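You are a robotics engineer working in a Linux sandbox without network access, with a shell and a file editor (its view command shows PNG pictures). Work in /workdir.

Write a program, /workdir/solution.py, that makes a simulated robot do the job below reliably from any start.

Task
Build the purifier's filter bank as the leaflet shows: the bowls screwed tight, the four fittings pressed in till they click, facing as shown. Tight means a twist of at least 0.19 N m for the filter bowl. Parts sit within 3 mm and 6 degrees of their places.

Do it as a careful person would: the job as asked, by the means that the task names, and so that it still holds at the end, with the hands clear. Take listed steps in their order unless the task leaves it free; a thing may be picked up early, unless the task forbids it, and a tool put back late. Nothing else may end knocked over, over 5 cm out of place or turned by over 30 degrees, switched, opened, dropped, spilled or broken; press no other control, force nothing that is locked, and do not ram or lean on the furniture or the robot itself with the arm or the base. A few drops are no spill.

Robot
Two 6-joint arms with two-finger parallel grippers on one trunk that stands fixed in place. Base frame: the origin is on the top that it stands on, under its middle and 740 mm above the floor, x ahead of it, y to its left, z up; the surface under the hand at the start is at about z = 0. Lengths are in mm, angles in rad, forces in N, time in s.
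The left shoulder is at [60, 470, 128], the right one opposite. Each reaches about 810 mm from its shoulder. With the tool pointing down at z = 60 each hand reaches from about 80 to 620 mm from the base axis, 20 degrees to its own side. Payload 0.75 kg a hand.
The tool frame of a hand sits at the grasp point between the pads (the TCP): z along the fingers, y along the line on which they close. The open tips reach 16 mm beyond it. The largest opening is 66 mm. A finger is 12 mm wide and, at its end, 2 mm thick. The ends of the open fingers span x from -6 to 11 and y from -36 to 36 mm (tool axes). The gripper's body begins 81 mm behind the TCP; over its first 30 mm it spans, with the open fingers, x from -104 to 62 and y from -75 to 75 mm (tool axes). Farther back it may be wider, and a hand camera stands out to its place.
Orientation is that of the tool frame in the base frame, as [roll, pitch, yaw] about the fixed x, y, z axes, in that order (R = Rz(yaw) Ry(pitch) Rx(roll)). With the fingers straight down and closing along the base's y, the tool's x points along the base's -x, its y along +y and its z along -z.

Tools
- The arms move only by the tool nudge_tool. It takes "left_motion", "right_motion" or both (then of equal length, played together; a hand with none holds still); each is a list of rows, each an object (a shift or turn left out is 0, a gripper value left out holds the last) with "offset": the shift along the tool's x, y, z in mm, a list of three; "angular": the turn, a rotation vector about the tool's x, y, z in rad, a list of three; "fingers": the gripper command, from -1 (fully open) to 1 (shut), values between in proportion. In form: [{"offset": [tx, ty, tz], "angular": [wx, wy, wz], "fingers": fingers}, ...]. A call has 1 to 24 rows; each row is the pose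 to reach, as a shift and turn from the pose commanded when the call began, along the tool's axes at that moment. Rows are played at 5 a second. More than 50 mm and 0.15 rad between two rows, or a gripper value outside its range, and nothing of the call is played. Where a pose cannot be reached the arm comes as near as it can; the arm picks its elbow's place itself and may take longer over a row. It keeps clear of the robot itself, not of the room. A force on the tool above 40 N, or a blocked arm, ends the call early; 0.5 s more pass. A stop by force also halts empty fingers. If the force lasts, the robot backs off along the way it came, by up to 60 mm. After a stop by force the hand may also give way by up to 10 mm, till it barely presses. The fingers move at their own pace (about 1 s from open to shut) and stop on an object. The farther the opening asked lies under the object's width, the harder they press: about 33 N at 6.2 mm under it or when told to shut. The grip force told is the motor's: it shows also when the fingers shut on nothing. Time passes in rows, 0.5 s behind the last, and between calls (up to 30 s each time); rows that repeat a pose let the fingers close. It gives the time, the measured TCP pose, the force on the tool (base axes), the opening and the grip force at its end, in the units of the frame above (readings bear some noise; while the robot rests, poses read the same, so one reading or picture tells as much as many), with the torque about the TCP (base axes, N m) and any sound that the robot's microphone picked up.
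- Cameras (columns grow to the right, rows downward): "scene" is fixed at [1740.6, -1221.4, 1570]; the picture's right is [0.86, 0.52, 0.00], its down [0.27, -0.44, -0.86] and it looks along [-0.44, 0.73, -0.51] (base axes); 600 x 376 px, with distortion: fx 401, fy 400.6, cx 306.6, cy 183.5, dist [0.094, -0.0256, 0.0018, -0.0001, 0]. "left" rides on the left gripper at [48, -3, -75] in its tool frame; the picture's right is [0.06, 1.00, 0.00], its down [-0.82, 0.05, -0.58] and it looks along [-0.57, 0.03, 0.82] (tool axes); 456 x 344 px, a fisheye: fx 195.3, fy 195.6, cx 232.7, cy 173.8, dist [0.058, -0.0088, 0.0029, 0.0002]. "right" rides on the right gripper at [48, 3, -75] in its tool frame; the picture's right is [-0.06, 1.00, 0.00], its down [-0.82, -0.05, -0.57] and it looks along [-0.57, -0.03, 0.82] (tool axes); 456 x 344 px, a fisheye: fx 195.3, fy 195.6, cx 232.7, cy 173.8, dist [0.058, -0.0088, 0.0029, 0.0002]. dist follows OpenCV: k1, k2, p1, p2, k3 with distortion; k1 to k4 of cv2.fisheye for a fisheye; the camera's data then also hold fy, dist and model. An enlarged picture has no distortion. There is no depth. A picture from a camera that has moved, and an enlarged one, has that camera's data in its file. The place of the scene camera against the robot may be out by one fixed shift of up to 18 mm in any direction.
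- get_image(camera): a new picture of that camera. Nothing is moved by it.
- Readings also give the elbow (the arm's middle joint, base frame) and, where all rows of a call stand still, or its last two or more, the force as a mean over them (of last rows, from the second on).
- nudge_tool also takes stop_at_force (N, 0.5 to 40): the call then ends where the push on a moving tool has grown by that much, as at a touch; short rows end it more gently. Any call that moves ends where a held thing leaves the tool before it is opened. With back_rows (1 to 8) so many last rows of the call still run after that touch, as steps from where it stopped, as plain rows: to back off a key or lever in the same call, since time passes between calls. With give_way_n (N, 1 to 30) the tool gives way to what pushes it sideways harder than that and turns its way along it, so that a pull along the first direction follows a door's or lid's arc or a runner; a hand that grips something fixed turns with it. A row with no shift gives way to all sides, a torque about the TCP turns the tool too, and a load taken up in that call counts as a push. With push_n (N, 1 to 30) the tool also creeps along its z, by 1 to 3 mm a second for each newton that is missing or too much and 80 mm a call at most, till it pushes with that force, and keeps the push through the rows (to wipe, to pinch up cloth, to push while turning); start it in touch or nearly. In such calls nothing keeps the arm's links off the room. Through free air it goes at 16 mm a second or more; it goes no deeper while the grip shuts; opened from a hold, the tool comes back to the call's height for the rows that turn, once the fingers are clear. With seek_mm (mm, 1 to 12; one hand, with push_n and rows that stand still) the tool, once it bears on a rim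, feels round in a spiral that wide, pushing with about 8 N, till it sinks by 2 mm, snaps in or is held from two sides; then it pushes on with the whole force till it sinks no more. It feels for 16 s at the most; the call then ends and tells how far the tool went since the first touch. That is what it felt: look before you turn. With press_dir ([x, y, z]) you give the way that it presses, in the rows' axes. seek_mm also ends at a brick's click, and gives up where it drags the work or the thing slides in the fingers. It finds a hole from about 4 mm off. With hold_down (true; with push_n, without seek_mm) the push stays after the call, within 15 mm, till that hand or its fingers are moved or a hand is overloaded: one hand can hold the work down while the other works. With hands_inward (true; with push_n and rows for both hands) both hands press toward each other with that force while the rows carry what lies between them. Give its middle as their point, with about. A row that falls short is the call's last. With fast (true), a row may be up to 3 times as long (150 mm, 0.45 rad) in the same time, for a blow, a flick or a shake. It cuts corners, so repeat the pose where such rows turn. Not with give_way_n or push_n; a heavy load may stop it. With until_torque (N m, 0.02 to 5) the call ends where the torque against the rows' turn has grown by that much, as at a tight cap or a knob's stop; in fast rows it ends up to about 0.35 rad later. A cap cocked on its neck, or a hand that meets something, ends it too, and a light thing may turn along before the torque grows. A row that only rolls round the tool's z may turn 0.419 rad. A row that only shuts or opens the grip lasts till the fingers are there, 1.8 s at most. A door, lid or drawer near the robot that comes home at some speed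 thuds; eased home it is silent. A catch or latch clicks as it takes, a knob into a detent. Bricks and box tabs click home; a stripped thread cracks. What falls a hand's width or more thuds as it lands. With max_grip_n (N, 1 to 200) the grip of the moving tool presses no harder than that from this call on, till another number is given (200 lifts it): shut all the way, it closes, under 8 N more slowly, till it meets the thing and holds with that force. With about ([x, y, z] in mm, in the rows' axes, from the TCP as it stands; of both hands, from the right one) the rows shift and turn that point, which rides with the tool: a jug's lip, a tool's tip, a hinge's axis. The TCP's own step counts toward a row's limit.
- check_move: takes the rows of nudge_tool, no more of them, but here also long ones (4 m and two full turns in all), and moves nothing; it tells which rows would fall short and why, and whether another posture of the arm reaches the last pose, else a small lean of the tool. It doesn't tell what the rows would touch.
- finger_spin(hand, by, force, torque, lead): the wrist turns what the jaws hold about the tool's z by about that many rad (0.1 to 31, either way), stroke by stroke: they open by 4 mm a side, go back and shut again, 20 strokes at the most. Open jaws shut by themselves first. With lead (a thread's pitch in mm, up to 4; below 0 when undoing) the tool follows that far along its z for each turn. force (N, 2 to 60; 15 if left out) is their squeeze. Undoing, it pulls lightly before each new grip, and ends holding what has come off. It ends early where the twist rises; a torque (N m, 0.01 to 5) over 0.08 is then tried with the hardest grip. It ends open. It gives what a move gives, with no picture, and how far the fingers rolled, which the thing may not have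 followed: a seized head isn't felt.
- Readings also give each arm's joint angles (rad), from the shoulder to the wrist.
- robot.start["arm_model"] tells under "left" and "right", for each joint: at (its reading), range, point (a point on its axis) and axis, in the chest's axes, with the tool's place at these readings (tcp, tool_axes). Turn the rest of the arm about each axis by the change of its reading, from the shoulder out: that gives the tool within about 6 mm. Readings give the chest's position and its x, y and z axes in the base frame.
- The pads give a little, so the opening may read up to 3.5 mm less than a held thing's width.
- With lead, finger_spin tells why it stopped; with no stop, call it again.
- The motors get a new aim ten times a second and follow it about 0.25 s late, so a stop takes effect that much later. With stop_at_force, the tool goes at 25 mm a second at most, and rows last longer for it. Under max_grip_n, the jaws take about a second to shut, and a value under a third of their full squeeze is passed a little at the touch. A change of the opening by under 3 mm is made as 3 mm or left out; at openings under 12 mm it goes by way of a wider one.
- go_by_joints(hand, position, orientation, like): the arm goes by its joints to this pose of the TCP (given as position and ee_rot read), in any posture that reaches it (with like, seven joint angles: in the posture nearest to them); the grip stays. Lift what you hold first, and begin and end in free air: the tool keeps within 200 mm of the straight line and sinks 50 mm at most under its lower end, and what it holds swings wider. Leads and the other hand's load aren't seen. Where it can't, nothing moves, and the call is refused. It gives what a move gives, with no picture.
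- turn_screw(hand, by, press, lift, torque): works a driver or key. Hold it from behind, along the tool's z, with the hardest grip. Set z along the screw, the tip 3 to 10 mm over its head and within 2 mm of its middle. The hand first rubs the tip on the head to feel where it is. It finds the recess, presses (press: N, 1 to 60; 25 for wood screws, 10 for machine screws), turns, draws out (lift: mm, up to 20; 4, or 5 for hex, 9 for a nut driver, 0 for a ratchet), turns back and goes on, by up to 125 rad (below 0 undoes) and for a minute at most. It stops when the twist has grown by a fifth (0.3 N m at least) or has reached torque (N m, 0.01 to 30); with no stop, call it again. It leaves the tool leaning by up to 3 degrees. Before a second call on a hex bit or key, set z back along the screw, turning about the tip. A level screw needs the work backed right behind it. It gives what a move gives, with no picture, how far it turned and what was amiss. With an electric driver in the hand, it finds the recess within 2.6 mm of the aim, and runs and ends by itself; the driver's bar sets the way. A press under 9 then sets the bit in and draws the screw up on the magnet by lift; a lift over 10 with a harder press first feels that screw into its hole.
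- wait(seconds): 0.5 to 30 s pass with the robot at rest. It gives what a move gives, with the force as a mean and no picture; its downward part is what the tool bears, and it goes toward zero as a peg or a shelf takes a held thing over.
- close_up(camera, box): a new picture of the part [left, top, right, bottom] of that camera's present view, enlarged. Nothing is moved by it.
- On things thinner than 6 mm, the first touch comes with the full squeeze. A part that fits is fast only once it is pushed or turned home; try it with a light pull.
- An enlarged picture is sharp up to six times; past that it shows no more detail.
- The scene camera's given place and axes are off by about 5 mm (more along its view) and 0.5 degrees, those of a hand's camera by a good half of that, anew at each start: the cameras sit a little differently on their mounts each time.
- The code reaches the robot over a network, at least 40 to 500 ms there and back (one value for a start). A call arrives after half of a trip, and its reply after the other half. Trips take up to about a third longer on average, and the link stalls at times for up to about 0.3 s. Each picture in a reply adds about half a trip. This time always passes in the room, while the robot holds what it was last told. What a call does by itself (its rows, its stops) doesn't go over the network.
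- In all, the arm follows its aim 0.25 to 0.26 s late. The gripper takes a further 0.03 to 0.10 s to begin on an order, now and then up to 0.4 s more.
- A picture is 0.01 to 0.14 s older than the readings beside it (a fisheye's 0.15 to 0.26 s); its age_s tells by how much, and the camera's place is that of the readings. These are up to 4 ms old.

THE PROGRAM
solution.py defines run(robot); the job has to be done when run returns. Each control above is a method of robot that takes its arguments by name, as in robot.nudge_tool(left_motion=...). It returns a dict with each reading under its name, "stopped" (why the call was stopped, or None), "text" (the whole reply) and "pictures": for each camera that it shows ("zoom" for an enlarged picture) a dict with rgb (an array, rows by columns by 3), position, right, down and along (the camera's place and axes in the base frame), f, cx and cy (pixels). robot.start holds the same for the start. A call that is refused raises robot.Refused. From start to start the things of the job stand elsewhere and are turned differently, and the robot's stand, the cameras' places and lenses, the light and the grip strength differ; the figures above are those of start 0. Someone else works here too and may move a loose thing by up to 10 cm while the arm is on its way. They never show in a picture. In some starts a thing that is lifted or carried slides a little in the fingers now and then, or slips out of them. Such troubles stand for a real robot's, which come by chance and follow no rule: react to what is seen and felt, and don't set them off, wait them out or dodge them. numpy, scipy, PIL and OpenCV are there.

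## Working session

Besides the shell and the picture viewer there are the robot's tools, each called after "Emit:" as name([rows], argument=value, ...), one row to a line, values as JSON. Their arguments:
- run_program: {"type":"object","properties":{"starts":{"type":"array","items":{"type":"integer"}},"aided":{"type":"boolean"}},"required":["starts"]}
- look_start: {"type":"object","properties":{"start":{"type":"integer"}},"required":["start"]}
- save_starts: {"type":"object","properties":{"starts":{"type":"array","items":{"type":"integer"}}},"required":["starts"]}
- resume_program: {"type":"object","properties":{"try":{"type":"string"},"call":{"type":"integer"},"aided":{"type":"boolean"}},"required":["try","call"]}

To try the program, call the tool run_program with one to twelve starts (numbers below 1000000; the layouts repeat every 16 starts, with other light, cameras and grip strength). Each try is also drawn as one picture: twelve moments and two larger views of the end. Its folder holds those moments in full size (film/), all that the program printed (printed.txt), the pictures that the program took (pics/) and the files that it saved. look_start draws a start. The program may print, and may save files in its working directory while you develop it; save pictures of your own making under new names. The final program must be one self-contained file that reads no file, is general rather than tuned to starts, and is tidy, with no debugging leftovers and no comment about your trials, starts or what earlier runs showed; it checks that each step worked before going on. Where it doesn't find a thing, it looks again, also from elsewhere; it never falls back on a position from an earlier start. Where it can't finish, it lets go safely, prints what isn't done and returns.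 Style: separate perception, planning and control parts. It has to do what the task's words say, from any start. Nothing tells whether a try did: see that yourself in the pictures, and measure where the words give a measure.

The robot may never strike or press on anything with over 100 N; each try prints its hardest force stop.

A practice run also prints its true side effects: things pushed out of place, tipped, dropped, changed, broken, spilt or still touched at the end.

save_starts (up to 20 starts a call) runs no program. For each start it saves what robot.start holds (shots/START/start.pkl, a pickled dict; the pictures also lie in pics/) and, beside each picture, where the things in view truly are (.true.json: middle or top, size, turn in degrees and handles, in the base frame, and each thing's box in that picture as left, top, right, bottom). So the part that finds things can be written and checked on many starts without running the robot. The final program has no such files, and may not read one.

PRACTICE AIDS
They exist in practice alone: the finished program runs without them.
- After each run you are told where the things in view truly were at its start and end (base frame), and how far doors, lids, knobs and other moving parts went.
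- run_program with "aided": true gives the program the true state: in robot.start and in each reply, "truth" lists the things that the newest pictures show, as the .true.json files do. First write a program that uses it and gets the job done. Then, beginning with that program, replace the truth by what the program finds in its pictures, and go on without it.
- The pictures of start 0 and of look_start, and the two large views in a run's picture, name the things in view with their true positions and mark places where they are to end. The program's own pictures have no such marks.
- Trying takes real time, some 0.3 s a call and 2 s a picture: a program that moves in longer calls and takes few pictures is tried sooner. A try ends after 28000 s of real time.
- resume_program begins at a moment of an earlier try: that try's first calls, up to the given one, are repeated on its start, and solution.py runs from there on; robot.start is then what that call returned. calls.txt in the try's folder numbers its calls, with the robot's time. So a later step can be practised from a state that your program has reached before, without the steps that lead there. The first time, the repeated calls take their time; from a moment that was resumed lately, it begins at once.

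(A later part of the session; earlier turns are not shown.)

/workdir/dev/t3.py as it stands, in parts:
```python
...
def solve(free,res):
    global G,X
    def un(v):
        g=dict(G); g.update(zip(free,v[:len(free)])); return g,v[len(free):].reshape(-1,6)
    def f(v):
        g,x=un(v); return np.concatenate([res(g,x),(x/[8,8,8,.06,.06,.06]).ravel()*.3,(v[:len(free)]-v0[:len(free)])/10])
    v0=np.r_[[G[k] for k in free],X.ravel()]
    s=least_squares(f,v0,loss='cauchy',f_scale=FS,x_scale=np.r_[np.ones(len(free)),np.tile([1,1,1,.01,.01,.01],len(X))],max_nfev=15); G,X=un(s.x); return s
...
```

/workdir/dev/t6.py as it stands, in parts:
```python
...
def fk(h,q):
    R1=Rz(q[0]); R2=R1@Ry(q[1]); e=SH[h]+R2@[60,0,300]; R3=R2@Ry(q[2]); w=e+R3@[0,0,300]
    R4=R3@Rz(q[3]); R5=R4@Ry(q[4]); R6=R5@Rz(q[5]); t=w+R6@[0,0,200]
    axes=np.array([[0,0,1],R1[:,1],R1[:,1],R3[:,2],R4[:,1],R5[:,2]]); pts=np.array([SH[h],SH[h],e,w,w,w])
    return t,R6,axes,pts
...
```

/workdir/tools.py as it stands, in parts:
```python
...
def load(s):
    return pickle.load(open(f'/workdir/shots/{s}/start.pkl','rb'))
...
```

```bash
cd /workdir; cat > dev/t8.py <<'EOF'
from ba import *
exec(open('/workdir/dev/t6.py').read().split('for run in fits')[0].split("'rb'))")[1])
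np.set_printoptions(suppress=True,linewidth=200,precision=2)
for s in (0,1,2):
  for h in ('left','right'):
    m=load(s)['arm_model'][h]; P=np.array(m['point']); print(np.linalg.norm(P[3]-P[1]),np.linalg.norm(P[5]-P[3]),np.linalg.norm(m['tcp']-P[5]),np.array(m['tool_axes'])@(m['tcp']-P[5]))
for run in ['006_start0']:
  log=pickle.load(open(f'/workdir/runs/{run}/log.pkl','rb'))
  for h in ('left','right'):
    o=[];Q=[];Y=[]
    for name,k,r,cmd in log:
        if 'left_position' not in r: continue
        if name=='nudge_tool': act=h+'_motion' in k
        if name=='go_by_joints': act=False
        if not act: continue
        ja=np.delete(r[h+'_joint angles'],2)*([-1,1,1,-1,1,-1] if h=='left' else 1)
        t,R,ax,pt=fk(h,ja); d=np.array(r[h+'_position'])-t; Rr=Rot.from_euler('xyz',r[h+'_ee_rot']).as_matrix()
        o.append(np.r_[d,R.T@d,Rot.from_matrix(R.T@Rr).as_rotvec()*1000,np.array(r[h+'_elbow'])-pt[2],name=='wait']); Q.append(ja)
    o=np.array(o); print(o.mean(0),o.std(0)); w=o[:,-1]>0;print(o[w].mean(0),o[w].std(0)); print(np.array(Q)[50:70].T*1000)
EOF
python3 dev/t8.py
```

```text
305.85991891714093 300.0481294725898 199.7228830154422 [  0.05  -0.   199.73]
305.8672097495905 300.1085470292374 199.7092386445855 [  0.1    0.02 199.72]
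305.9230131912276 300.00474996239643 199.72022932091784 [  0.05  -0.   199.72]
305.8618152041866 299.9585471361001 199.72804009452454 [  0.07  -0.06 199.74]
305.93826174573195 299.95729696075074 199.72253252950705 [  0.06  -0.06 199.73]
305.8611776607159 300.0288819430556 199.7121428456467 [  0.06  -0.02 199.7 ]
[-0.27  0.35  0.37  0.27  0.01 -0.5  -0.05 -0.78 -0.77 -0.24  0.21  0.2   0.27] [0.25 0.25 0.37 0.25 0.32 0.32 0.84 1.05 0.94 0.29 0.33 0.32 0.44]
[-0.27  0.32  0.5   0.23 -0.03 -0.58  0.06 -0.94 -0.91 -0.34  0.22  0.21  1.  ] [0.29 0.22 0.33 0.22 0.35 0.31 0.94 1.08 0.89 0.33 0.28 0.34 0.  ]
[[-670. -724. -724. -663. -661. -686. -686. -848. -848. -845. -841. -840. -836. -831. -824. -813. -806. -806. -806. -808.]
 [ 316.  286.  286.  286.  286.  269.  269.  321.  323.  330.  335.  339.  344.  356.  368.  380.  394.  394.  394.  394.]
 [1412. 1438. 1440. 1484. 1485. 1485. 1485. 1353. 1349. 1340. 1332. 1326. 1319. 1302. 1281. 1262. 1241. 1239. 1239. 1248.]
 [-370. -298. -298. -436. -438. -389. -389.    2.    2.    2.   -0.   -2.   -3.   -7.  -12.  -17.  -21.  -21.  -21.  -21.]
 [1141. 1110. 1108. 1007. 1007. 1044. 1044.  988.  988.  991.  995.  997.  998. 1005. 1012. 1019. 1028. 1028. 1028. 1026.]
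 [ 295.  206.  206.  471.  478.  316.  316.   -0.   -0.    3.    9.   10.   14.   19.   30.   42.   49.   49.   49.   45.]]
[-0.32 -0.29  0.39  0.25 -0.   -0.5   0.03 -0.78  0.73 -0.31 -0.3   0.18  0.27] [0.26 0.29 0.36 0.27 0.34 0.33 0.86 1.27 1.05 0.32 0.34 0.34 0.44]
[-0.3  -0.25  0.32  0.29  0.02 -0.4  -0.03 -0.43  0.67 -0.3  -0.24  0.22  1.  ] [0.25 0.29 0.31 0.22 0.34 0.3  0.84 1.14 1.21 0.29 0.32 0.33 0.  ]
[[ 754.  785.  785.  757.  757.  787.  789.  750.  749.  745.  744.  737.  733.  723.  716.  709.  700.  700.  702.  703.]
 [ 197.  197.  195.  195.  195.  246.  246.  164.  164.  164.  164.  164.  164.  164.  178.  190.  206.  206.  206.  206.]
 [1632. 1581. 1580. 1590. 1592. 1522. 1520. 1607. 1609. 1607. 1602. 1600. 1592. 1576. 1555. 1539. 1517. 1517. 1517. 1520.]
 [-358. -405. -405. -342. -342. -426. -426.   -7.   -5.   -3.   -2.    2.    5.   10.   14.   19.   24.   24.   24.   24.]
 [ 923.  981.  983. 1011. 1011. 1016. 1016.  918.  918.  918.  918.  918.  918.  918.  923.  930.  937.  937.  937.  937.]
 [ 253.  295.  295.  244.  244.  297.  297.    3.    0.   -3.   -5.  -12.  -19.  -33.  -40.  -49.  -59.  -59.  -56.  -54.]]
```

```bash
cd /workdir; mkdir -p src; cat > src/00_head.py <<'EOF'
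"""Builds the purifier's filter bank with two soft, roughly calibrated arms.

The file has five parts: geometry, models of the things, perception, control and
planning, followed by the job itself. Lengths are in mm, angles in rad.
"""
from dataclasses import dataclass, field

import cv2
import numpy as np
from scipy.ndimage import gaussian_filter1d, maximum_filter
from scipy.optimize import least_squares
from scipy.spatial.transform import Rotation

cv2.setNumThreads(1)
EOF
cat > src/10_geometry.py <<'EOF'
# ======================================================================================
# Geometry
# ======================================================================================

X, Y, Z = np.eye(3)
DEG = np.pi / 180


def turn(vector):
    """The rotation matrix of a rotation vector."""
    return cv2.Rodrigues(np.asarray(vector, float))[0]


def turn_vector(matrix):
    return Rotation.from_matrix(matrix).as_rotvec()


def unit(v):
    return v / (np.linalg.norm(v, axis=-1, keepdims=True) + 1e-12)


def wrap(angle):
    return (angle + np.pi) % (2 * np.pi) - np.pi


def bearing(v):
    return float(np.arctan2(v[1], v[0]))


def turn_between(a, b):
    """The shortest rotation that takes the unit vector a to b."""
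    axis = np.cross(a, b)
    return turn(unit(axis) * np.arctan2(np.linalg.norm(axis), a @ b))


class Pose:
    """A place p and axes R (as columns)."""

    def __init__(self, p=(0, 0, 0), R=np.eye(3)):
        self.p, self.R = np.array(p, float), np.array(R, float)

    def __matmul__(self, other):
        return Pose(self.at(other.p), self.R @ other.R)

    def at(self, points):
        return np.asarray(points, float) @ self.R.T + self.p

    def local(self, points):
        return (np.asarray(points, float) - self.p) @ self.R

    def inverse(self):
        return Pose(-self.R.T @ self.p, self.R.T)

    def shifted(self, step):
        return Pose(self.p + step, self.R)

    def twisted(self, twist):
        """Shifted by twist[:3] and turned about its own origin by twist[3:]."""
        return Pose(self.p + twist[:3], turn(twist[3:]) @ self.R)

    def twist_to(self, other):
        return np.r_[other.p - self.p, turn_vector(other.R @ self.R.T)]

    def turned_about(self, point, vector):
        R = turn(vector)
        return Pose(point + R @ (self.p - point), R @ self.R)

    @property
    def axis(self):
        return self.R[:, 2]

    @property
    def yaw(self):
        return bearing(self.R[:, 0])


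def upright(p, yaw=0.0):
    return Pose(p, turn(Z * yaw))


def tool_axes(heading, lean):
    """Tool axes with level jaws, the fingers leaning from straight down toward a heading."""
    return turn(Z * heading) @ turn(Y * (np.pi - lean))


class Kinematics:
    """One arm: waist, shoulder, elbow, forearm roll, wrist pitch and wrist roll."""

    UPPER = np.array([60.0, 0.0, 300.0])
    FORE = 300.0
    HAND = 199.7
    LOW = np.array([-3.05, -1.81, 0.22, -3.05, -1.83, -3.05])
    HIGH = np.array([3.05, 1.22, 3.10, 3.05, 2.19, 3.05])

    def __init__(self, shoulder):
        self.shoulder = np.array(shoulder, float)

    def chain(self, q):
        """The tool's pose, and each joint's axis with a point on it."""
        waist = turn(Z * q[0])
        upper = waist @ turn(Y * q[1])
        fore = upper @ turn(Y * q[2])
        rolled = fore @ turn(Z * q[3])
        pitched = rolled @ turn(Y * q[4])
        elbow = self.shoulder + upper @ self.UPPER
        wrist = elbow + fore[:, 2] * self.FORE
        tool = Pose(wrist + pitched[:, 2] * self.HAND, pitched @ turn(Z * q[5]))
        axes = np.array([Z, waist[:, 1], waist[:, 1], fore[:, 2], rolled[:, 1], pitched[:, 2]])
        return tool, axes, np.array([self.shoulder, self.shoulder, elbow, wrist, wrist, wrist])

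    def forward(self, q):
        return self.chain(q)[0]

    def jacobian(self, q, point):
        _, axes, points = self.chain(q)
        return np.vstack([np.cross(axes, point - points).T, axes.T])

    def stretch(self, tool):
        """How far the wrist is from the shoulder."""
        return float(np.linalg.norm(tool.p - self.HAND * tool.axis - self.shoulder))

    def inverse(self, tool):
        """Joint angles with the elbow up and the wrist unflipped; the arm is stretched
        out toward a pose that lies too far off."""
        wrist = tool.p - self.HAND * tool.axis - self.shoulder
        upper, crank = np.linalg.norm(self.UPPER), np.arctan2(self.UPPER[0], self.UPPER[2])
        cosine = (wrist @ wrist - upper ** 2 - self.FORE ** 2) / (2 * upper * self.FORE)
        bend = np.arccos(np.clip(cosine, -1, 1))
        lift = np.arctan2(self.FORE * np.sin(bend), upper + self.FORE * np.cos(bend))
        q = [bearing(wrist), np.arctan2(np.hypot(*wrist[:2]), wrist[2]) - lift - crank, bend + crank]
        M = (turn(Z * q[0]) @ turn(Y * (q[1] + q[2]))).T @ tool.R
        return np.array(q + [bearing(M[:, 2]), np.arccos(np.clip(M[2, 2], -1, 1)), np.arctan2(M[2, 1], -M[2, 0])])
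EOF
cat > src/20_models.py <<'EOF'
# ======================================================================================
# Models of the things
# ======================================================================================


def across(axis):
    """Two unit vectors at right angles to an axis and to each other."""
    first = unit(np.cross(axis, X if abs(axis[0]) < 0.8 else Y))
    return first, np.cross(axis, first)


@dataclass
class Shape:
    """What a thing looks like, in its own frame: the edges to look for and the cylinders
    that hide what lies behind them."""

    rims: list = field(default_factory=list)     # (middle, axis, radius)
    walls: list = field(default_factory=list)    # (one end, other end, radius)
    lines: list = field(default_factory=list)    # (one end, other end)
    solids: list = field(default_factory=list)   # (one end, other end, radius)

    def rim(self, z, radius, xy=(0, 0)):
        self.rims.append((np.array([*xy, z], float), Z, radius))
        return self

    def wall(self, low, high, radius, xy=(0, 0)):
        self.walls.append((np.array([*xy, low], float), np.array([*xy, high], float), radius))
        return self

    def solid(self, low, high, radius, xy=(0, 0)):
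        self.solids.append((np.array([*xy, low], float), np.array([*xy, high], float), radius))
        return self

    def line(self, a, b):
        self.lines.append((np.array(a, float), np.array(b, float)))
        return self

    def edges(self, eye, spacing):
        """Points on the edges as seen from an eye, with the edges' directions."""
        points, tangents = [], []

        def add_line(a, b):
            count = max(2, int(np.linalg.norm(b - a) / spacing))
            points.append(a + np.outer((np.arange(count) + 0.5) / count, b - a))
            tangents.append(np.tile(unit(b - a), (count, 1)))

        for middle, axis, radius in self.rims:
            u, v = across(axis)
            angles = np.linspace(0, 2 * np.pi, max(16, int(2 * np.pi * radius / spacing)), endpoint=False)
            cos, sin = np.cos(angles)[:, None], np.sin(angles)[:, None]
            points.append(middle + radius * (cos * u + sin * v))
            tangents.append(cos * v - sin * u)
        for a, b, radius in self.walls:
            axis = unit(b - a)
            toward = (eye - a) - axis * ((eye - a) @ axis)
            ratio = radius / (np.linalg.norm(toward) + 1e-9)
            if ratio < 1:
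                side = np.cross(axis, unit(toward)) * np.sqrt(1 - ratio ** 2)
                for sign in (-1, 1):
                    out = radius * (unit(toward) * ratio + sign * side)
                    add_line(a + out, b + out)
        for a, b in self.lines:
            add_line(a, b)
        return np.vstack(points), np.vstack(tangents)

    def hides(self, points, eye, margin):
        """Which points lie behind the thing's solids, each grown by a margin."""
        hidden = np.zeros(len(points), bool)
        for a, b, radius in self.solids:
            axis, length = unit(b - a), np.linalg.norm(b - a)
            start, step = points - a, eye - points
            height, climb = start @ axis, step @ axis + 1e-9
            start, step = start - np.outer(height, axis), step - np.outer(climb, axis)
            ends = np.array([-margin - height, length + margin - height]) / climb
            first, last = np.maximum(ends.min(0), 0), np.minimum(ends.max(0), 1)
            nearest = np.clip(-(start * step).sum(1) / ((step * step).sum(1) + 1e-9), first, last)
            gap = np.linalg.norm(start + nearest[:, None] * step, axis=1)
            hidden |= (first < last) & (gap < radius + margin)
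        return hidden


# The head's frame has its origin on the table, x toward the ports and y from IN to OUT.
SOCKETS = [(-17.0, y) for y in (-82.0, 0.0, 82.0)]
PORTS = [(46.1, y) for y in (-123.0, -41.0, 41.0, 123.0)]
DECK, COLLAR_TOP, PEG_TOP, PORT_TOP = 24.0, 40.0, 47.0, 38.2
TRAY_TOP = 4.0


def head_shape():
    shape = Shape().line((62.5, -135, DECK), (62.5, 135, DECK))
    for xy in SOCKETS:
        shape.rim(COLLAR_TOP, 32.8, xy).rim(COLLAR_TOP, 27.55, xy)
        shape.rim(PEG_TOP, 3.75, xy).wall(38, 44, 5.54, xy).solid(DECK, PEG_TOP - 1.5, 5.5, xy)
    for xy in PORTS:
        shape.rim(PORT_TOP, 4.87, xy).rim(PORT_TOP, 10.35, xy).solid(DECK, PORT_TOP, 10.35, xy)
    return shape


HEAD = head_shape()


@dataclass
class Body:
    """A shape at a pose. The columns of spread are the twists by which it may be off."""

    shape: Shape
    pose: Pose
    spread: np.ndarray = field(default_factory=lambda: np.zeros((6, 0)))


def spread_of(*sigmas):
    """A spread with independent errors along and about the base axes."""
    return np.diag(sigmas)[:, np.array(sigmas) > 0]
EOF
cat > src/30_vision.py <<'EOF'
# ======================================================================================
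# Perception: pictures and the fitting of edges
# ======================================================================================


def camera_pose(picture):
    axes = np.array([picture["right"], picture["down"], picture["along"]], float).T
    return Pose(picture["position"], Rotation.from_matrix(axes).as_matrix())


def lens_pixels(picture, pose, points):
    """Where points appear in a camera's own, distorted picture."""
    x, y, z = pose.local(points).T
    k = picture["dist"]
    if picture["model"] == "fisheye":
        radius = np.hypot(x, y) + 1e-9
        angle = np.arctan2(radius, z)
        scale = angle * (1 + sum(k[i] * angle ** (2 * i + 2) for i in range(4))) / radius
    else:
        square = (x * x + y * y) / z ** 2
        scale = (1 + k[0] * square + k[1] * square ** 2) / z
    return np.c_[picture["cx"] + picture["f"] * x * scale, picture["cy"] + picture["fy"] * y * scale]


class View:
    """An undistorted picture and the camera's pose as well as it is known."""

    def __init__(self, picture, pose):
        self.rgb = picture["rgb"].astype(np.float32)
        self.f, self.centre = picture["f"], np.array([picture["cx"], picture["cy"]])
        self.pose = pose
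        self.clear = np.ones(self.rgb.shape[:2], np.uint8)

    def pixels(self, points):
        local = self.pose.local(points)
        return self.centre + self.f * local[..., :2] / np.maximum(local[..., 2:], 1e-3)

    def rays(self, pixels):
        flat = (np.asarray(pixels, float) - self.centre) / self.f
        return unit(flat @ self.pose.R[:, :2].T + self.pose.axis)

    def on_level(self, pixels, z):
        rays = self.rays(pixels)
        return self.pose.p + rays * (z - self.pose.p[2]) / rays[..., 2:]

    def sample(self, image, pixels):
        """An image's values at a two-dimensional array of pixels."""
        grid = np.clip(pixels, -1e4, 1e4).astype(np.float32)
        return cv2.remap(image, grid[..., 0], grid[..., 1], cv2.INTER_LINEAR, borderMode=cv2.BORDER_REPLICATE)

    def shows(self, pixels):
        """Which pixels lie in the picture and are not covered by the robot's own hand."""
        height, width = self.clear.shape
        u, v = np.moveaxis(np.clip(np.round(pixels), -1, 1e4).astype(int), -1, 0)
        inside = (u >= 3) & (u < width - 3) & (v >= 3) & (v < height - 3)
        return inside & (self.clear[np.clip(v, 0, height - 1), np.clip(u, 0, width - 1)] > 0)

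    def cover(self, corners):
        """Marks the outline of a convex thing in front of the camera as covered."""
        hull = cv2.convexHull(np.clip(self.pixels(corners), -3e4, 3e4).astype(np.int32))
        cv2.fillConvexPoly(self.clear, hull, 0)


def visible_edges(view, body, others, spacing=8.0):
    """A body's edge points in view, some pixels apart, with their directions."""
    eye = view.pose.p
    step = spacing * np.linalg.norm(body.pose.p - eye) / view.f
    points, tangents = body.shape.edges(body.pose.local(eye), step)
    keep = ~body.shape.hides(points, body.pose.local(eye), -0.25)
    points, tangents = body.pose.at(points[keep]), tangents[keep] @ body.pose.R.T
    keep = view.shows(view.pixels(points))
    for other in others:
        if other is not body:
            keep &= ~other.shape.hides(other.pose.local(points), other.pose.local(eye), 0.6)
    return points[keep], tangents[keep]


def edge_normals(view, points, tangents):
    along = unit(view.pixels(points + 0.05 * tangents) - view.pixels(points))
    return np.c_[along[:, 1], -along[:, 0]]


def nearest_edges(view, pixels, normals, reach):
    """For each pixel: how far along its normal the likeliest edge lies, and if one does."""
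    steps = np.arange(-reach - 3, reach + 4)
    line = pixels[:, None] + steps[None, :, None] * normals[:, None]
    sideways = normals[:, None, ::-1] * [-1, 1]
    profile = np.mean([view.sample(view.rgb, line + k * sideways) for k in range(-2, 3)], axis=0)
    slope = np.linalg.norm(gaussian_filter1d(profile, 1.0, axis=1, order=1), axis=2) / np.sqrt(3)
    before, middle, after = slope[:, :-2], slope[:, 1:-1], slope[:, 2:]
    peak = (middle > before) & (middle >= after) & (middle > 1.8) & (np.abs(steps[1:-1]) <= reach)
    score = peak * np.sqrt(middle) * np.exp(-2.0 * (steps[1:-1] / reach) ** 2)
    best = (np.arange(len(pixels)), score.argmax(1))
    fraction = 0.5 * (before[best] - after[best]) / (before[best] - 2 * middle[best] + after[best] - 1e-9)
    return steps[1:-1][best[1]] + np.clip(fraction, -1, 1), score[best] > 0


@dataclass
class Fit:
    """How well a body's edges were found: their number in view, the share that was met,
    and the information that they give on the body's pose."""

    count: int = 0
    share: float = 0.0
    information: np.ndarray = field(default_factory=lambda: np.zeros((6, 6)))


def fit_body(view, body, others=(), reaches=(10, 6, 4, 3), prior=None):
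    """Moves a body, within its spread about a prior pose, till its edges lie on the picture's."""
    prior = prior or body.pose
    weights = np.linalg.lstsq(body.spread, prior.twist_to(body.pose), rcond=None)[0]
    fit = Fit()
    for reach in reaches:
        points, tangents = visible_edges(view, body, others)
        if len(points) < 8:
            return Fit()
        normals = edge_normals(view, points, tangents)
        offsets, found = nearest_edges(view, view.pixels(points), normals, reach)
        local = view.pose.local(points)
        slope = np.c_[normals, -(normals * local[:, :2]).sum(1) / local[:, 2]] * view.f / local[:, 2:]
        slope = slope @ view.pose.R.T
        jacobian = np.c_[slope, np.cross(points - body.pose.p, slope)]
        design, change = jacobian @ body.spread, np.zeros(len(weights))
        for scale in np.geomspace(reach / 2, max(0.5, reach / 8), 6):
            trust = found / (1 + ((offsets - design @ change) / scale) ** 2) / 1.5 ** 2
            normal = design.T @ (trust[:, None] * design) + np.eye(len(weights))
            change = np.linalg.solve(normal, design.T @ (trust * offsets) - weights)
        weights = weights + change
        body.pose = prior.twisted(body.spread @ weights)
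        met = found & (np.abs(offsets - design @ change) < 1.0)
        fit = Fit(len(points), float(met.mean()), jacobian.T @ (trust[:, None] * jacobian))
    return fit


# --------------------------------------------------------------------------------------
# Finding the head
# --------------------------------------------------------------------------------------

HEAD_AREA = np.array([[240, -330], [760, 330]])


def plan_view(view, area, z, step=1.0):
    """The picture laid flat on a level plane (rows along x), and where it shows that plane."""
    x, y = np.meshgrid(*(np.arange(low, high, step) for low, high in area.T), indexing="ij")
    pixels = view.pixels(np.stack([x, y, np.full(x.shape, z)], axis=-1))
    return view.sample(cv2.GaussianBlur(view.rgb, (0, 0), 0.8), pixels), view.shows(pixels)


def ring_response(slopes, radius, width):
    """For each cell: how much brighter it gets outward across a ring round that cell."""
    half = int(radius + 3 * width + 1)
    x, y = np.mgrid[-half:half + 1, -half:half + 1]
    distance = np.hypot(x, y) + 1e-6
    ring = np.exp(-0.5 * ((distance - radius) / width) ** 2)
    ring /= ring.sum() * distance
    return sum(cv2.filter2D(slope, -1, (ring * d).astype(np.float32)) for slope, d in zip(slopes, (x, y)))


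def head_marks(view):
    """The middles of the collars and ports in the head's frame, and their pixels."""
    flat, shown = plan_view(view, HEAD_AREA, COLLAR_TOP - 1)
    slopes = np.gradient(cv2.GaussianBlur(np.log(flat.min(2) + 30), (0, 0), 1))
    slopes = [slope * shown / (np.hypot(*slopes) + 0.015) for slope in slopes]
    white = cv2.blur(((flat.min(2) > 0.7 * flat.max(2)) & (flat.min(2) > 70)).astype(np.float32), (15, 15))
    scales = (0.92, 1.0, 1.08)
    collars = white * np.max([ring_response(slopes, 26.5 * s, 1.3) - 0.5 * ring_response(slopes, 34 * s, 1.3)
                              for s in scales], axis=0)
    holes = white * np.clip(ring_response(slopes, 5, 1), 0, 1)
    marks = np.array([(*xy, COLLAR_TOP) for xy in SOCKETS] + [(*xy, PORT_TOP) for xy in PORTS])
    maps = [collars] * 3 + [holes] * 4
    slack = [np.pad(maximum_filter(m, 13), 160) for m in (collars, holes)]
    rows, columns = collars.shape
    best = (-1.0, None)
    for yaw in np.arange(-40, 41, 2) * DEG:
        for scale in scales:
            cells = np.round(scale * marks @ turn(Z * yaw).T)[:, :2].astype(int) + 160
            total = sum(slack[i >= 3][x:x + rows:2, y:y + columns:2] for i, (x, y) in enumerate(cells))
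            if total.max() > best[0]:
                best = (total.max(), cells - 160 + 2 * np.array(np.unravel_index(total.argmax(), total.shape)))
    found = []
    for mark, response, cell in zip(marks, maps, best[1]):
        corner = np.maximum(cell - 6, 0)
        patch = response[corner[0]:corner[0] + 13, corner[1]:corner[1] + 13]
        if patch.size and patch.max() > 0.3:
            xy = HEAD_AREA[0] + corner + np.unravel_index(patch.argmax(), patch.shape)
            found.append((mark, view.pixels(np.r_[xy, COLLAR_TOP - 1])))
    return found


def find_head(view, others=()):
    """Searches a picture for the head. Gives its body and the fit, or None."""
    found = head_marks(view)
    if len(found) < 5:
        return None
    marks, pixels = (np.array(part) for part in zip(*found))
    flat = view.on_level(pixels, COLLAR_TOP - 1)
    a, b = ((p - p.mean(0))[:, :2] @ [1, 1j] for p in (marks, flat))
    axes = turn(Z * np.angle((b * a.conj()).sum()))
    guess = Pose((flat.mean(0) - axes @ marks.mean(0)) * [1, 1, 0], axes)
    sigmas = np.array([20, 20, 15, 0.08, 0.08, 0.08])
    solved = least_squares(lambda w: np.r_[(view.pixels(guess.twisted(w * sigmas).at(marks)) - pixels).ravel(), 2 * w],
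                           np.zeros(6), loss="soft_l1", f_scale=2)
    body = Body(HEAD, guess.twisted(solved.x * sigmas), np.diag(sigmas / 2))
    return body, fit_body(view, body, others, (8, 6, 4, 3, 3))
EOF
cat > src/40_calibration.py <<'EOF'
# --------------------------------------------------------------------------------------
# Calibration: where a hand and its camera truly are
# --------------------------------------------------------------------------------------


class ArmModel:
    """Turns an arm's readings into true poses. Its errors are an offset of each joint, a sag
    of shoulder and elbow that grows with the reach, and a shift and turn of the camera."""

    SIGMAS = np.r_[[0.035, 0.015, 0.015, 0.07, 0.03, 0.05], [0.006, 0.004], [3.5] * 3, [0.008] * 3]

    def __init__(self, kinematics, mount):
        self.kinematics, self.nominal_mount = kinematics, mount
        self.errors = np.zeros(len(self.SIGMAS))

    def offsets(self, q):
        forearm = np.sin(q[1] + q[2])
        load = np.array([0, np.sin(q[1] + 0.2) + forearm - 1.5, forearm - 1, 0, 0, 0])
        return self.errors[:6] + load * np.r_[0, self.errors[6:8], 0, 0, 0]

    def tool(self, q):
        """The tool's true pose at these readings."""
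        return self.kinematics.forward(q + self.offsets(q))

    def readings(self, tool):
        """The readings at which the tool truly has this pose."""
        q = self.kinematics.inverse(tool)
        return q - self.offsets(q)

    @property
    def mount(self):
        return self.nominal_mount.twisted(self.errors[8:])

    def readings_of(self, picture):
        return self.kinematics.inverse(camera_pose(picture) @ self.nominal_mount.inverse())


@dataclass
class Sighting:
    """The head as one hand's camera saw it: its pose in the camera's frame, with the square
    root of the information on that pose."""

    model: ArmModel
    q: np.ndarray
    seen: Pose
    weight: np.ndarray

    @classmethod
    def of(cls, model, q, view, body, fit):
        floor = np.diag(np.r_[[0.25] * 3, [0.0015] * 3] ** 2)
        covariance = np.linalg.inv(fit.information + 1e-6 * np.eye(6)) + floor
        weight = np.linalg.cholesky(np.linalg.inv(covariance)).T
        return cls(model, q, view.pose.inverse() @ body.pose, weight)

    def residual(self, head):
        return self.weight @ head.twist_to(self.model.tool(self.q) @ self.model.mount @ self.seen)


def calibrate(models, sightings, head):
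    """Sets the arms' errors so that all sightings agree on one head that stands on the table.
    Gives that head's pose and each sighting's misfit."""
    count = len(ArmModel.SIGMAS)

    def apply(weights):
        for i, model in enumerate(models):
            model.errors = weights[3 + i * count:3 + (i + 1) * count] * ArmModel.SIGMAS
        return upright([*weights[:2], 0], weights[2] / 200)

    def residuals(weights):
        pose = apply(weights)
        misfits = [sighting.residual(pose) for sighting in sightings]
        return np.concatenate([m / (1 + m @ m / 40) ** 0.35 for m in misfits] + [weights[3:]])

    start = np.concatenate([head.p[:2], [head.yaw * 200]] + [m.errors / ArmModel.SIGMAS for m in models])
    head = apply(least_squares(residuals, start, max_nfev=25, ftol=1e-4).x)
    return head, [float(np.linalg.norm(sighting.residual(head))) for sighting in sightings]
EOF
cat > src/50_control.py <<'EOF'
# ======================================================================================
# Control
# ======================================================================================

FULL_OPENING = 66.0


class Trouble(Exception):
    """A step did not work out."""


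class Link:
    """The calls to the robot, and its latest readings."""

    def __init__(self, robot):
        self.robot, self.readings = robot, robot.start

    def call(self, name, **arguments):
        try:
            reply = getattr(self.robot, name)(**arguments)
        except self.robot.Refused as refusal:
            raise Trouble(f"the robot refused {name}: {refusal}") from None
        if "left_position" in reply:
            self.readings = reply
        return reply

    def close_up(self, camera, pose, points, border):
        """An enlarged picture that takes in these points and some pixels round them."""
        lens = self.robot.start["pictures"][camera]
        size = np.array(lens["rgb"].shape[1::-1])
        pixels = np.clip(lens_pixels(lens, pose, points), 0, size)
        low, high = pixels.min(0) - border, pixels.max(0) + border
        grow = np.maximum(76 - (high - low), 0) / 2
        box = np.r_[np.maximum(low - grow, 0), np.minimum(high + grow, size)]
        return self.call("close_up", camera=camera, box=[int(round(b)) for b in box])["pictures"]["zoom"]


class Arm:
    """Moves one hand along true poses.

    A soft joint rests off its aim by a sag, and trails it by a friction band in the way that
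    it moves. Both are added to the aims, and are learnt anew after each move."""

    SAG = np.array([0.0, 0.024, 0.008, 0.0, 0.001, 0.0])
    BAND = np.array([0.003, 0.019, 0.008, 0.0025, 0.0035, 0.0035])
    ROW_MM, ROW_RAD, ROWS_A_CALL = 46.0, 0.14, 24

    def __init__(self, link, side):
        self.link, self.side = link, side
        start = link.robot.start
        self.kinematics = Kinematics(np.add(start["chest position"], start["arm_model"][side]["point"][1]))
        self.model = ArmModel(self.kinematics, self.read_pose().inverse() @ camera_pose(start["pictures"][side]))
        self.sag = self.SAG.copy()
        self.commanded = self.read_pose()
        self.way = np.zeros(6)

    # -- readings ------------------------------------------------------------------------

    def reading(self, name):
        return self.link.readings[f"{self.side}_{name}"]

    def read_pose(self):
        return Pose(self.reading("position"), Rotation.from_euler("xyz", self.reading("ee_rot")).as_matrix())

    @property
    def q(self):
        return self.kinematics.inverse(self.read_pose())

    @property
    def tool(self):
        return self.model.tool(self.q)

    @property
    def opening(self):
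        return self.reading("grip_width")

    def look(self, points, border=12):
        """A close view of some points from this hand's camera."""
        picture = self.link.close_up(self.side, self.tool @ self.model.mount, np.atleast_2d(points), border)
        q = self.model.readings_of(picture)
        view = View(picture, self.model.tool(q) @ self.model.mount)
        view.q = q
        return view

    # -- moves ---------------------------------------------------------------------------

    def travel(self, tool):
        """Goes to a pose by the joints, which also makes the commanded pose known."""
        self.commanded = self.kinematics.forward(self.model.readings(tool) - self.sag)
        self.link.call("go_by_joints", hand=self.side, position=self.commanded.p.tolist(),
                       orientation=Rotation.from_matrix(self.commanded.R).as_euler("xyz").tolist())

    def play(self, aims, opening=None, **options):
        """Sends joint aims as rows. Gives why the arm was stopped, or None."""
        poses, last = [], self.commanded
        for aim in aims:
            pose = self.kinematics.forward(aim)
            twist = last.twist_to(pose)
            count = int(max(np.linalg.norm(twist[:3]) / self.ROW_MM, np.linalg.norm(twist[3:]) / self.ROW_RAD)) + 1
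            poses += [last.twisted(twist * (i + 1) / count) for i in range(count)]
            last = pose
        fingers = {} if opening is None else {"fingers": float(np.clip(1 - 2 * opening / FULL_OPENING, -1, 1))}
        for first in range(0, len(poses), self.ROWS_A_CALL):
            batch = poses[first:first + self.ROWS_A_CALL]
            steps = [self.commanded.inverse() @ pose for pose in batch]
            rows = [{"offset": s.p.tolist(), "angular": turn_vector(s.R).tolist(), **fingers} for s in steps]
            reply = self.link.call("nudge_tool", **{f"{self.side}_motion": rows}, **options)
            self.commanded = batch[-1]
            if reply["stopped"]:
                return reply["stopped"]
        return None

    def aims_along(self, poses, speed):
        """Joint aims that take the tool along straight lines through these poses."""
        aims, last, anchor = [], self.tool, self.q
        for pose in poses:
            twist = last.twist_to(pose)
            count = int(max(np.linalg.norm(twist[:3]), 300 * np.linalg.norm(twist[3:])) / (0.2 * speed)) + 1
            for i in range(count):
                q = self.model.readings(last.twisted(twist * (i + 1) / count))
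                moving = np.abs(q - anchor) > 0.0012
                self.way = np.where(moving, np.sign(q - anchor), self.way)
                anchor = np.where(moving, q, anchor)
                aims.append(q - self.sag + self.way * self.BAND)
            last = pose
        return aims

    def move(self, *poses, speed=170.0, rest=1, opening=None):
        aims = self.aims_along(poses, speed)
        return self.play(aims + aims[-1:] * rest, opening)
EOF
cat > build.py <<'EOF'
"""build.py [experiment.py]: joins src/*.py into solution.py; an experiment is appended with the recorder."""
import sys,glob
parts=[open(f).read().strip('\n') for f in sorted(glob.glob('/workdir/src/*.py'))]
text='\n\n\n'.join(parts)+'\n'
open('/workdir/dev/lib.py','w').write(text)
if len(sys.argv)>1:
    text+='\n\n'+open('/workdir/dev/recorder.py').read()+'\n\n'+open(sys.argv[1]).read()
open('/workdir/solution.py','w').write(text)
compile(text,'solution.py','exec')
EOF
cat > dev/recorder.py <<'EOF'
import pickle, time, traceback
np.set_printoptions(suppress=True,linewidth=200,precision=2)
LOG=[]; OUT=open('out.txt','w'); ARMS=[]; VIEWS=[]; T0=time.time()
def say(*a):
    print(f'[{len(LOG)}]',*a,file=OUT,flush=True)
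_call=Link.call
def _logged(self,name,**k):
    t=time.time(); r=_call(self,name,**k)
    LOG.append((name,k,{a:b for a,b in r.items() if a!='pictures'},{a.side:(a.commanded.p,a.commanded.R) for a in ARMS},time.time()-t))
    if r.get('stopped'): say('STOPPED',name,r['stopped'])
    extra=[l for l in r['text'].split('\n') if not l.startswith(('time','left_','right_','chest','left joints','right joints','taken')) and 'times; it has' not in l]
    if extra: say('TEXT',extra)
    return r
Link.call=_logged
_init=Arm.__init__
def _init2(self,*a,**k): _init(self,*a,**k); ARMS.append(self)
Arm.__init__=_init2
_look=Arm.look
def _look2(self,*a,**k):
    v=_look(self,*a,**k)
    VIEWS.append(dict(call=len(LOG),side=self.side,rgb=v.rgb.astype(np.uint8),f=v.f,cx=v.centre[0],cy=v.centre[1],p=v.pose.p,R=v.pose.R,q=v.q,tool=(self.model.tool(v.q).p,self.model.tool(v.q).R),opening=self.opening,truth=LOG[-1][2].get('truth')))
    v.index=len(VIEWS)-1
    return v
Arm.look=_look2
def dump():
    pickle.dump(dict(log=LOG,views=VIEWS,errors={a.side:a.model.errors for a in ARMS},mounts={a.side:(a.model.nominal_mount.p,a.model.nominal_mount.R) for a in ARMS}),open('log.pkl','wb'))
    say('real time',round(time.time()-T0),'cpu',round(time.process_time()),'pictures',len(VIEWS))
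def tr(r,name): return [t for t in r['truth'] if t['name']==name]
def recorded(f):
    def g(robot):
        try: f(robot)
        except Exception: say(traceback.format_exc()); print('EXCEPTION')
        dump()
    return g
EOF
cat > dev/e1.py <<'EOF'
def aimed(arm,target,heading,lean,roll,dist):
    while True:
        R=tool_axes(bearing(target-arm.kinematics.shoulder)+heading,lean)@turn(Z*roll)
        t=Pose(target-R[:,2]*dist,R)
        if arm.kinematics.stretch(t)<580 or lean>1.1: return t
        lean+=0.03
def calib(link,L,R):
    S=[]; head=None
    for arm,sg in ((L,1),(R,-1)):
        arm.travel(Pose([350,sg*430,300],tool_axes(0,0.1)))
    for arm,sg in ((L,1),(R,-1)):
        t=np.array([460,0,40.]) if head is None else head.at([0,0,40])
        for i,(hd,lean,roll,dist) in enumerate([(.5,.15,.2,230),(.7,.55,0,190),(0,.75,.6,190),(-.3,.3,-.3,130),(-.1,.1,.9,130),(.6,.3,-.6,130)]):
            arm.move(aimed(arm,t,sg*hd,lean,-sg*roll,dist),rest=2)
            hp=head or upright([460,0,0])
            v=arm.look(hp.at([[x,y,40] for x in (-55,60) for y in (-135,135)]),45 if i==0 else 15)
            res=None
            if i>=2:
                b=Body(HEAD,head,spread_of(4,4,4,.02,.02,.02)); f=fit_body(v,b,(),(14,10,6,4,3))
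                if f.share>0.55: res=b,f
            if res is None: res=find_head(v); say('search')
            if res is None or res[1].share<0.5: say('not found'); continue
            b,f=res
            S.append(Sighting.of(arm.model,v.q,v,b,f))
            head,mis=calibrate([L.model,R.model],S,head or upright(b.pose.p*[1,1,0],b.pose.yaw)); t=head.at([0,0,40])
            say(arm.side,i,'q',v.q,f.count,round(f.share,2),'seen',b.pose.p,'head',head.p,round(head.yaw/DEG,2),np.array(mis))
        arm.move(Pose([350,sg*330,280],tool_axes(-sg*.4,0.2)))
    for a in (L,R): say(a.side,a.model.errors[:8]/DEG,a.model.errors[8:11],a.model.errors[11:]/DEG)
    return head
EOF
cat dev/e1.py > dev/e2.py; cat >> dev/e2.py <<'EOF'
@recorded
def run(robot):
    link=Link(robot); L=Arm(link,'left'); R=Arm(link,'right')
    head=calib(link,L,R); say(tr(robot.start,'filter head'))
    T=lambda n,i=0: np.array(tr(robot.start,n)[i]['centre'])
    def shots(arm,c,r,h,views):
        for hd,lean,dist in views:
            t=aimed(arm,c,hd,lean,0,dist)
            arm.move(arm.tool.shifted(Z*max(0,190-arm.tool.p[2])),t.shifted(Z*max(0,190-t.p[2])),t,rest=2)
            say('err',t.twist_to(arm.tool)*[1,1,1,57,57,57])
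            arm.look(c+np.array([[x,y,z] for x in (-r,r) for y in (-r,r) for z in (-h,h)]),8)
    tube=T('core tube',1); seal=T('rubber seal',1); ex=unit((seal-tube)*[1,1,0]); ey=np.cross(Z,ex)
    shots(L,tube,10,48,[(0,0.1,100),(.3,.7,130)])
    shots(L,seal,17,5,[(0,0.0,60),(.8,.3,70)])
    for y,z in ((-88,21),(-36,25),(30,37),(78,25)):
        shots(L,(seal+ex*85+ey*y)*[1,1,0]+Z*z,20,22,[(0,0.2,65),(.7,.4,75),(-.7,.4,75)])
    L.move(L.tool.shifted(Z*120),Pose([350,330,280],tool_axes(-.4,0.2)))
    for n in ('sediment cartridge','carbon cartridge','mineral cartridge'):
        shots(R,T(n),20,40,[(0,0.1,125),(.6,.4,140)])
    shots(R,T('end cap',0),18,7,[(0,0.1,115),(-.9,.5,130)])
    shots(R,T('filter bowl',1),30,56,[(0,0.1,110),(.3,.7,130)])
    shots(R,T('filter bowl',0),60,30,[(0,0.1,110),(.6,.6,130)])
    R.move(R.tool.shifted(Z*120))
    rng=np.random.default_rng(0)
    for arm in (R,):
        t=aimed(arm,head.at([0,-80,160]),0,.3,0,0); arm.move(t,rest=2)
        for k in range(8):
            t=t.shifted(rng.normal(size=3)*(15 if k%2 else 2))
            for it in range(3):
                arm.move(t,rest=1,speed=60)
                say(k,it,t.twist_to(arm.tool)*[1,1,1,57,57,57],(arm.q-arm.model.readings(t))*1000,arm.way,arm.reading('wrist_force'))
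EOF
python3 build.py dev/e2.py
```

```text
(no output)
```

Emit:
run_program(starts=[0], aided=true)

```text
start 0: the program ran to its end; ended at 196 s after 111 calls; force stops 0; side effects: none; picture: runs/007_start0/film.png
truly, at the start (base frame, mm): filter head middle [419.0, -38.0, 24.0], turned 91.0 degrees; core tube middle [366.0, 185.0, 52.0], turned 92.0 degrees; rubber seal middle [446.0, 188.0, 9.0], turned 92.0 degrees; sediment cartridge middle [472.0, -255.0, 44.0], turned 90.0 degrees; end cap middle [550.0, -415.0, 11.0], turned 90.0 degrees; core tube middle [363.0, 265.0, 52.0], turned 92.0 degrees; rubber seal middle [443.0, 268.0, 9.0], turned 92.0 degrees; carbon cartridge middle [472.0, -415.0, 44.0], turned 90.0 degrees; end cap middle [550.0, -335.0, 11.0], turned 90.0 degrees; core tube middle [361.0, 345.0, 52.0], turned 92.0 degrees; rubber seal middle [441.0, 348.0, 9.0], turned 92.0 degrees; mineral cartridge middle [472.0, -335.0, 44.0], turned 90.0 degrees; end cap middle [550.0, -255.0, 11.0], turned 90.0 degrees; filter bowl middle [398.0, -527.0, 28.0], turned 58.0 degrees; filter bowl middle [385.0, -335.0, 60.0], turned 90.0 degrees; filter bowl middle [385.0, -255.0, 60.0], turned 90.0 degrees
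truly, at the end (base frame, mm): filter head middle [419.0, -38.0, 24.0], turned 91.0 degrees; core tube middle [366.0, 185.0, 52.0], turned 92.0 degrees; rubber seal middle [446.0, 188.0, 9.0], turned 92.0 degrees; sediment cartridge middle [472.0, -255.0, 44.0], turned 90.0 degrees; end cap middle [550.0, -415.0, 11.0], turned 90.0 degrees; core tube middle [363.0, 265.0, 52.0], turned 92.0 degrees; rubber seal middle [443.0, 268.0, 9.0], turned 92.0 degrees; carbon cartridge middle [472.0, -415.0, 44.0], turned 90.0 degrees; end cap middle [550.0, -335.0, 11.0], turned 90.0 degrees; core tube middle [361.0, 345.0, 52.0], turned 92.0 degrees; rubber seal middle [441.0, 348.0, 9.0], turned 92.0 degrees; mineral cartridge middle [472.0, -335.0, 44.0], turned 90.0 degrees; end cap middle [550.0, -255.0, 11.0], turned 90.0 degrees; filter bowl middle [398.0, -527.0, 28.0], turned 58.0 degrees; filter bowl middle [385.0, -335.0, 60.0], turned 90.0 degrees; filter bowl middle [385.0, -255.0, 60.0], turned 90.0 degrees
```

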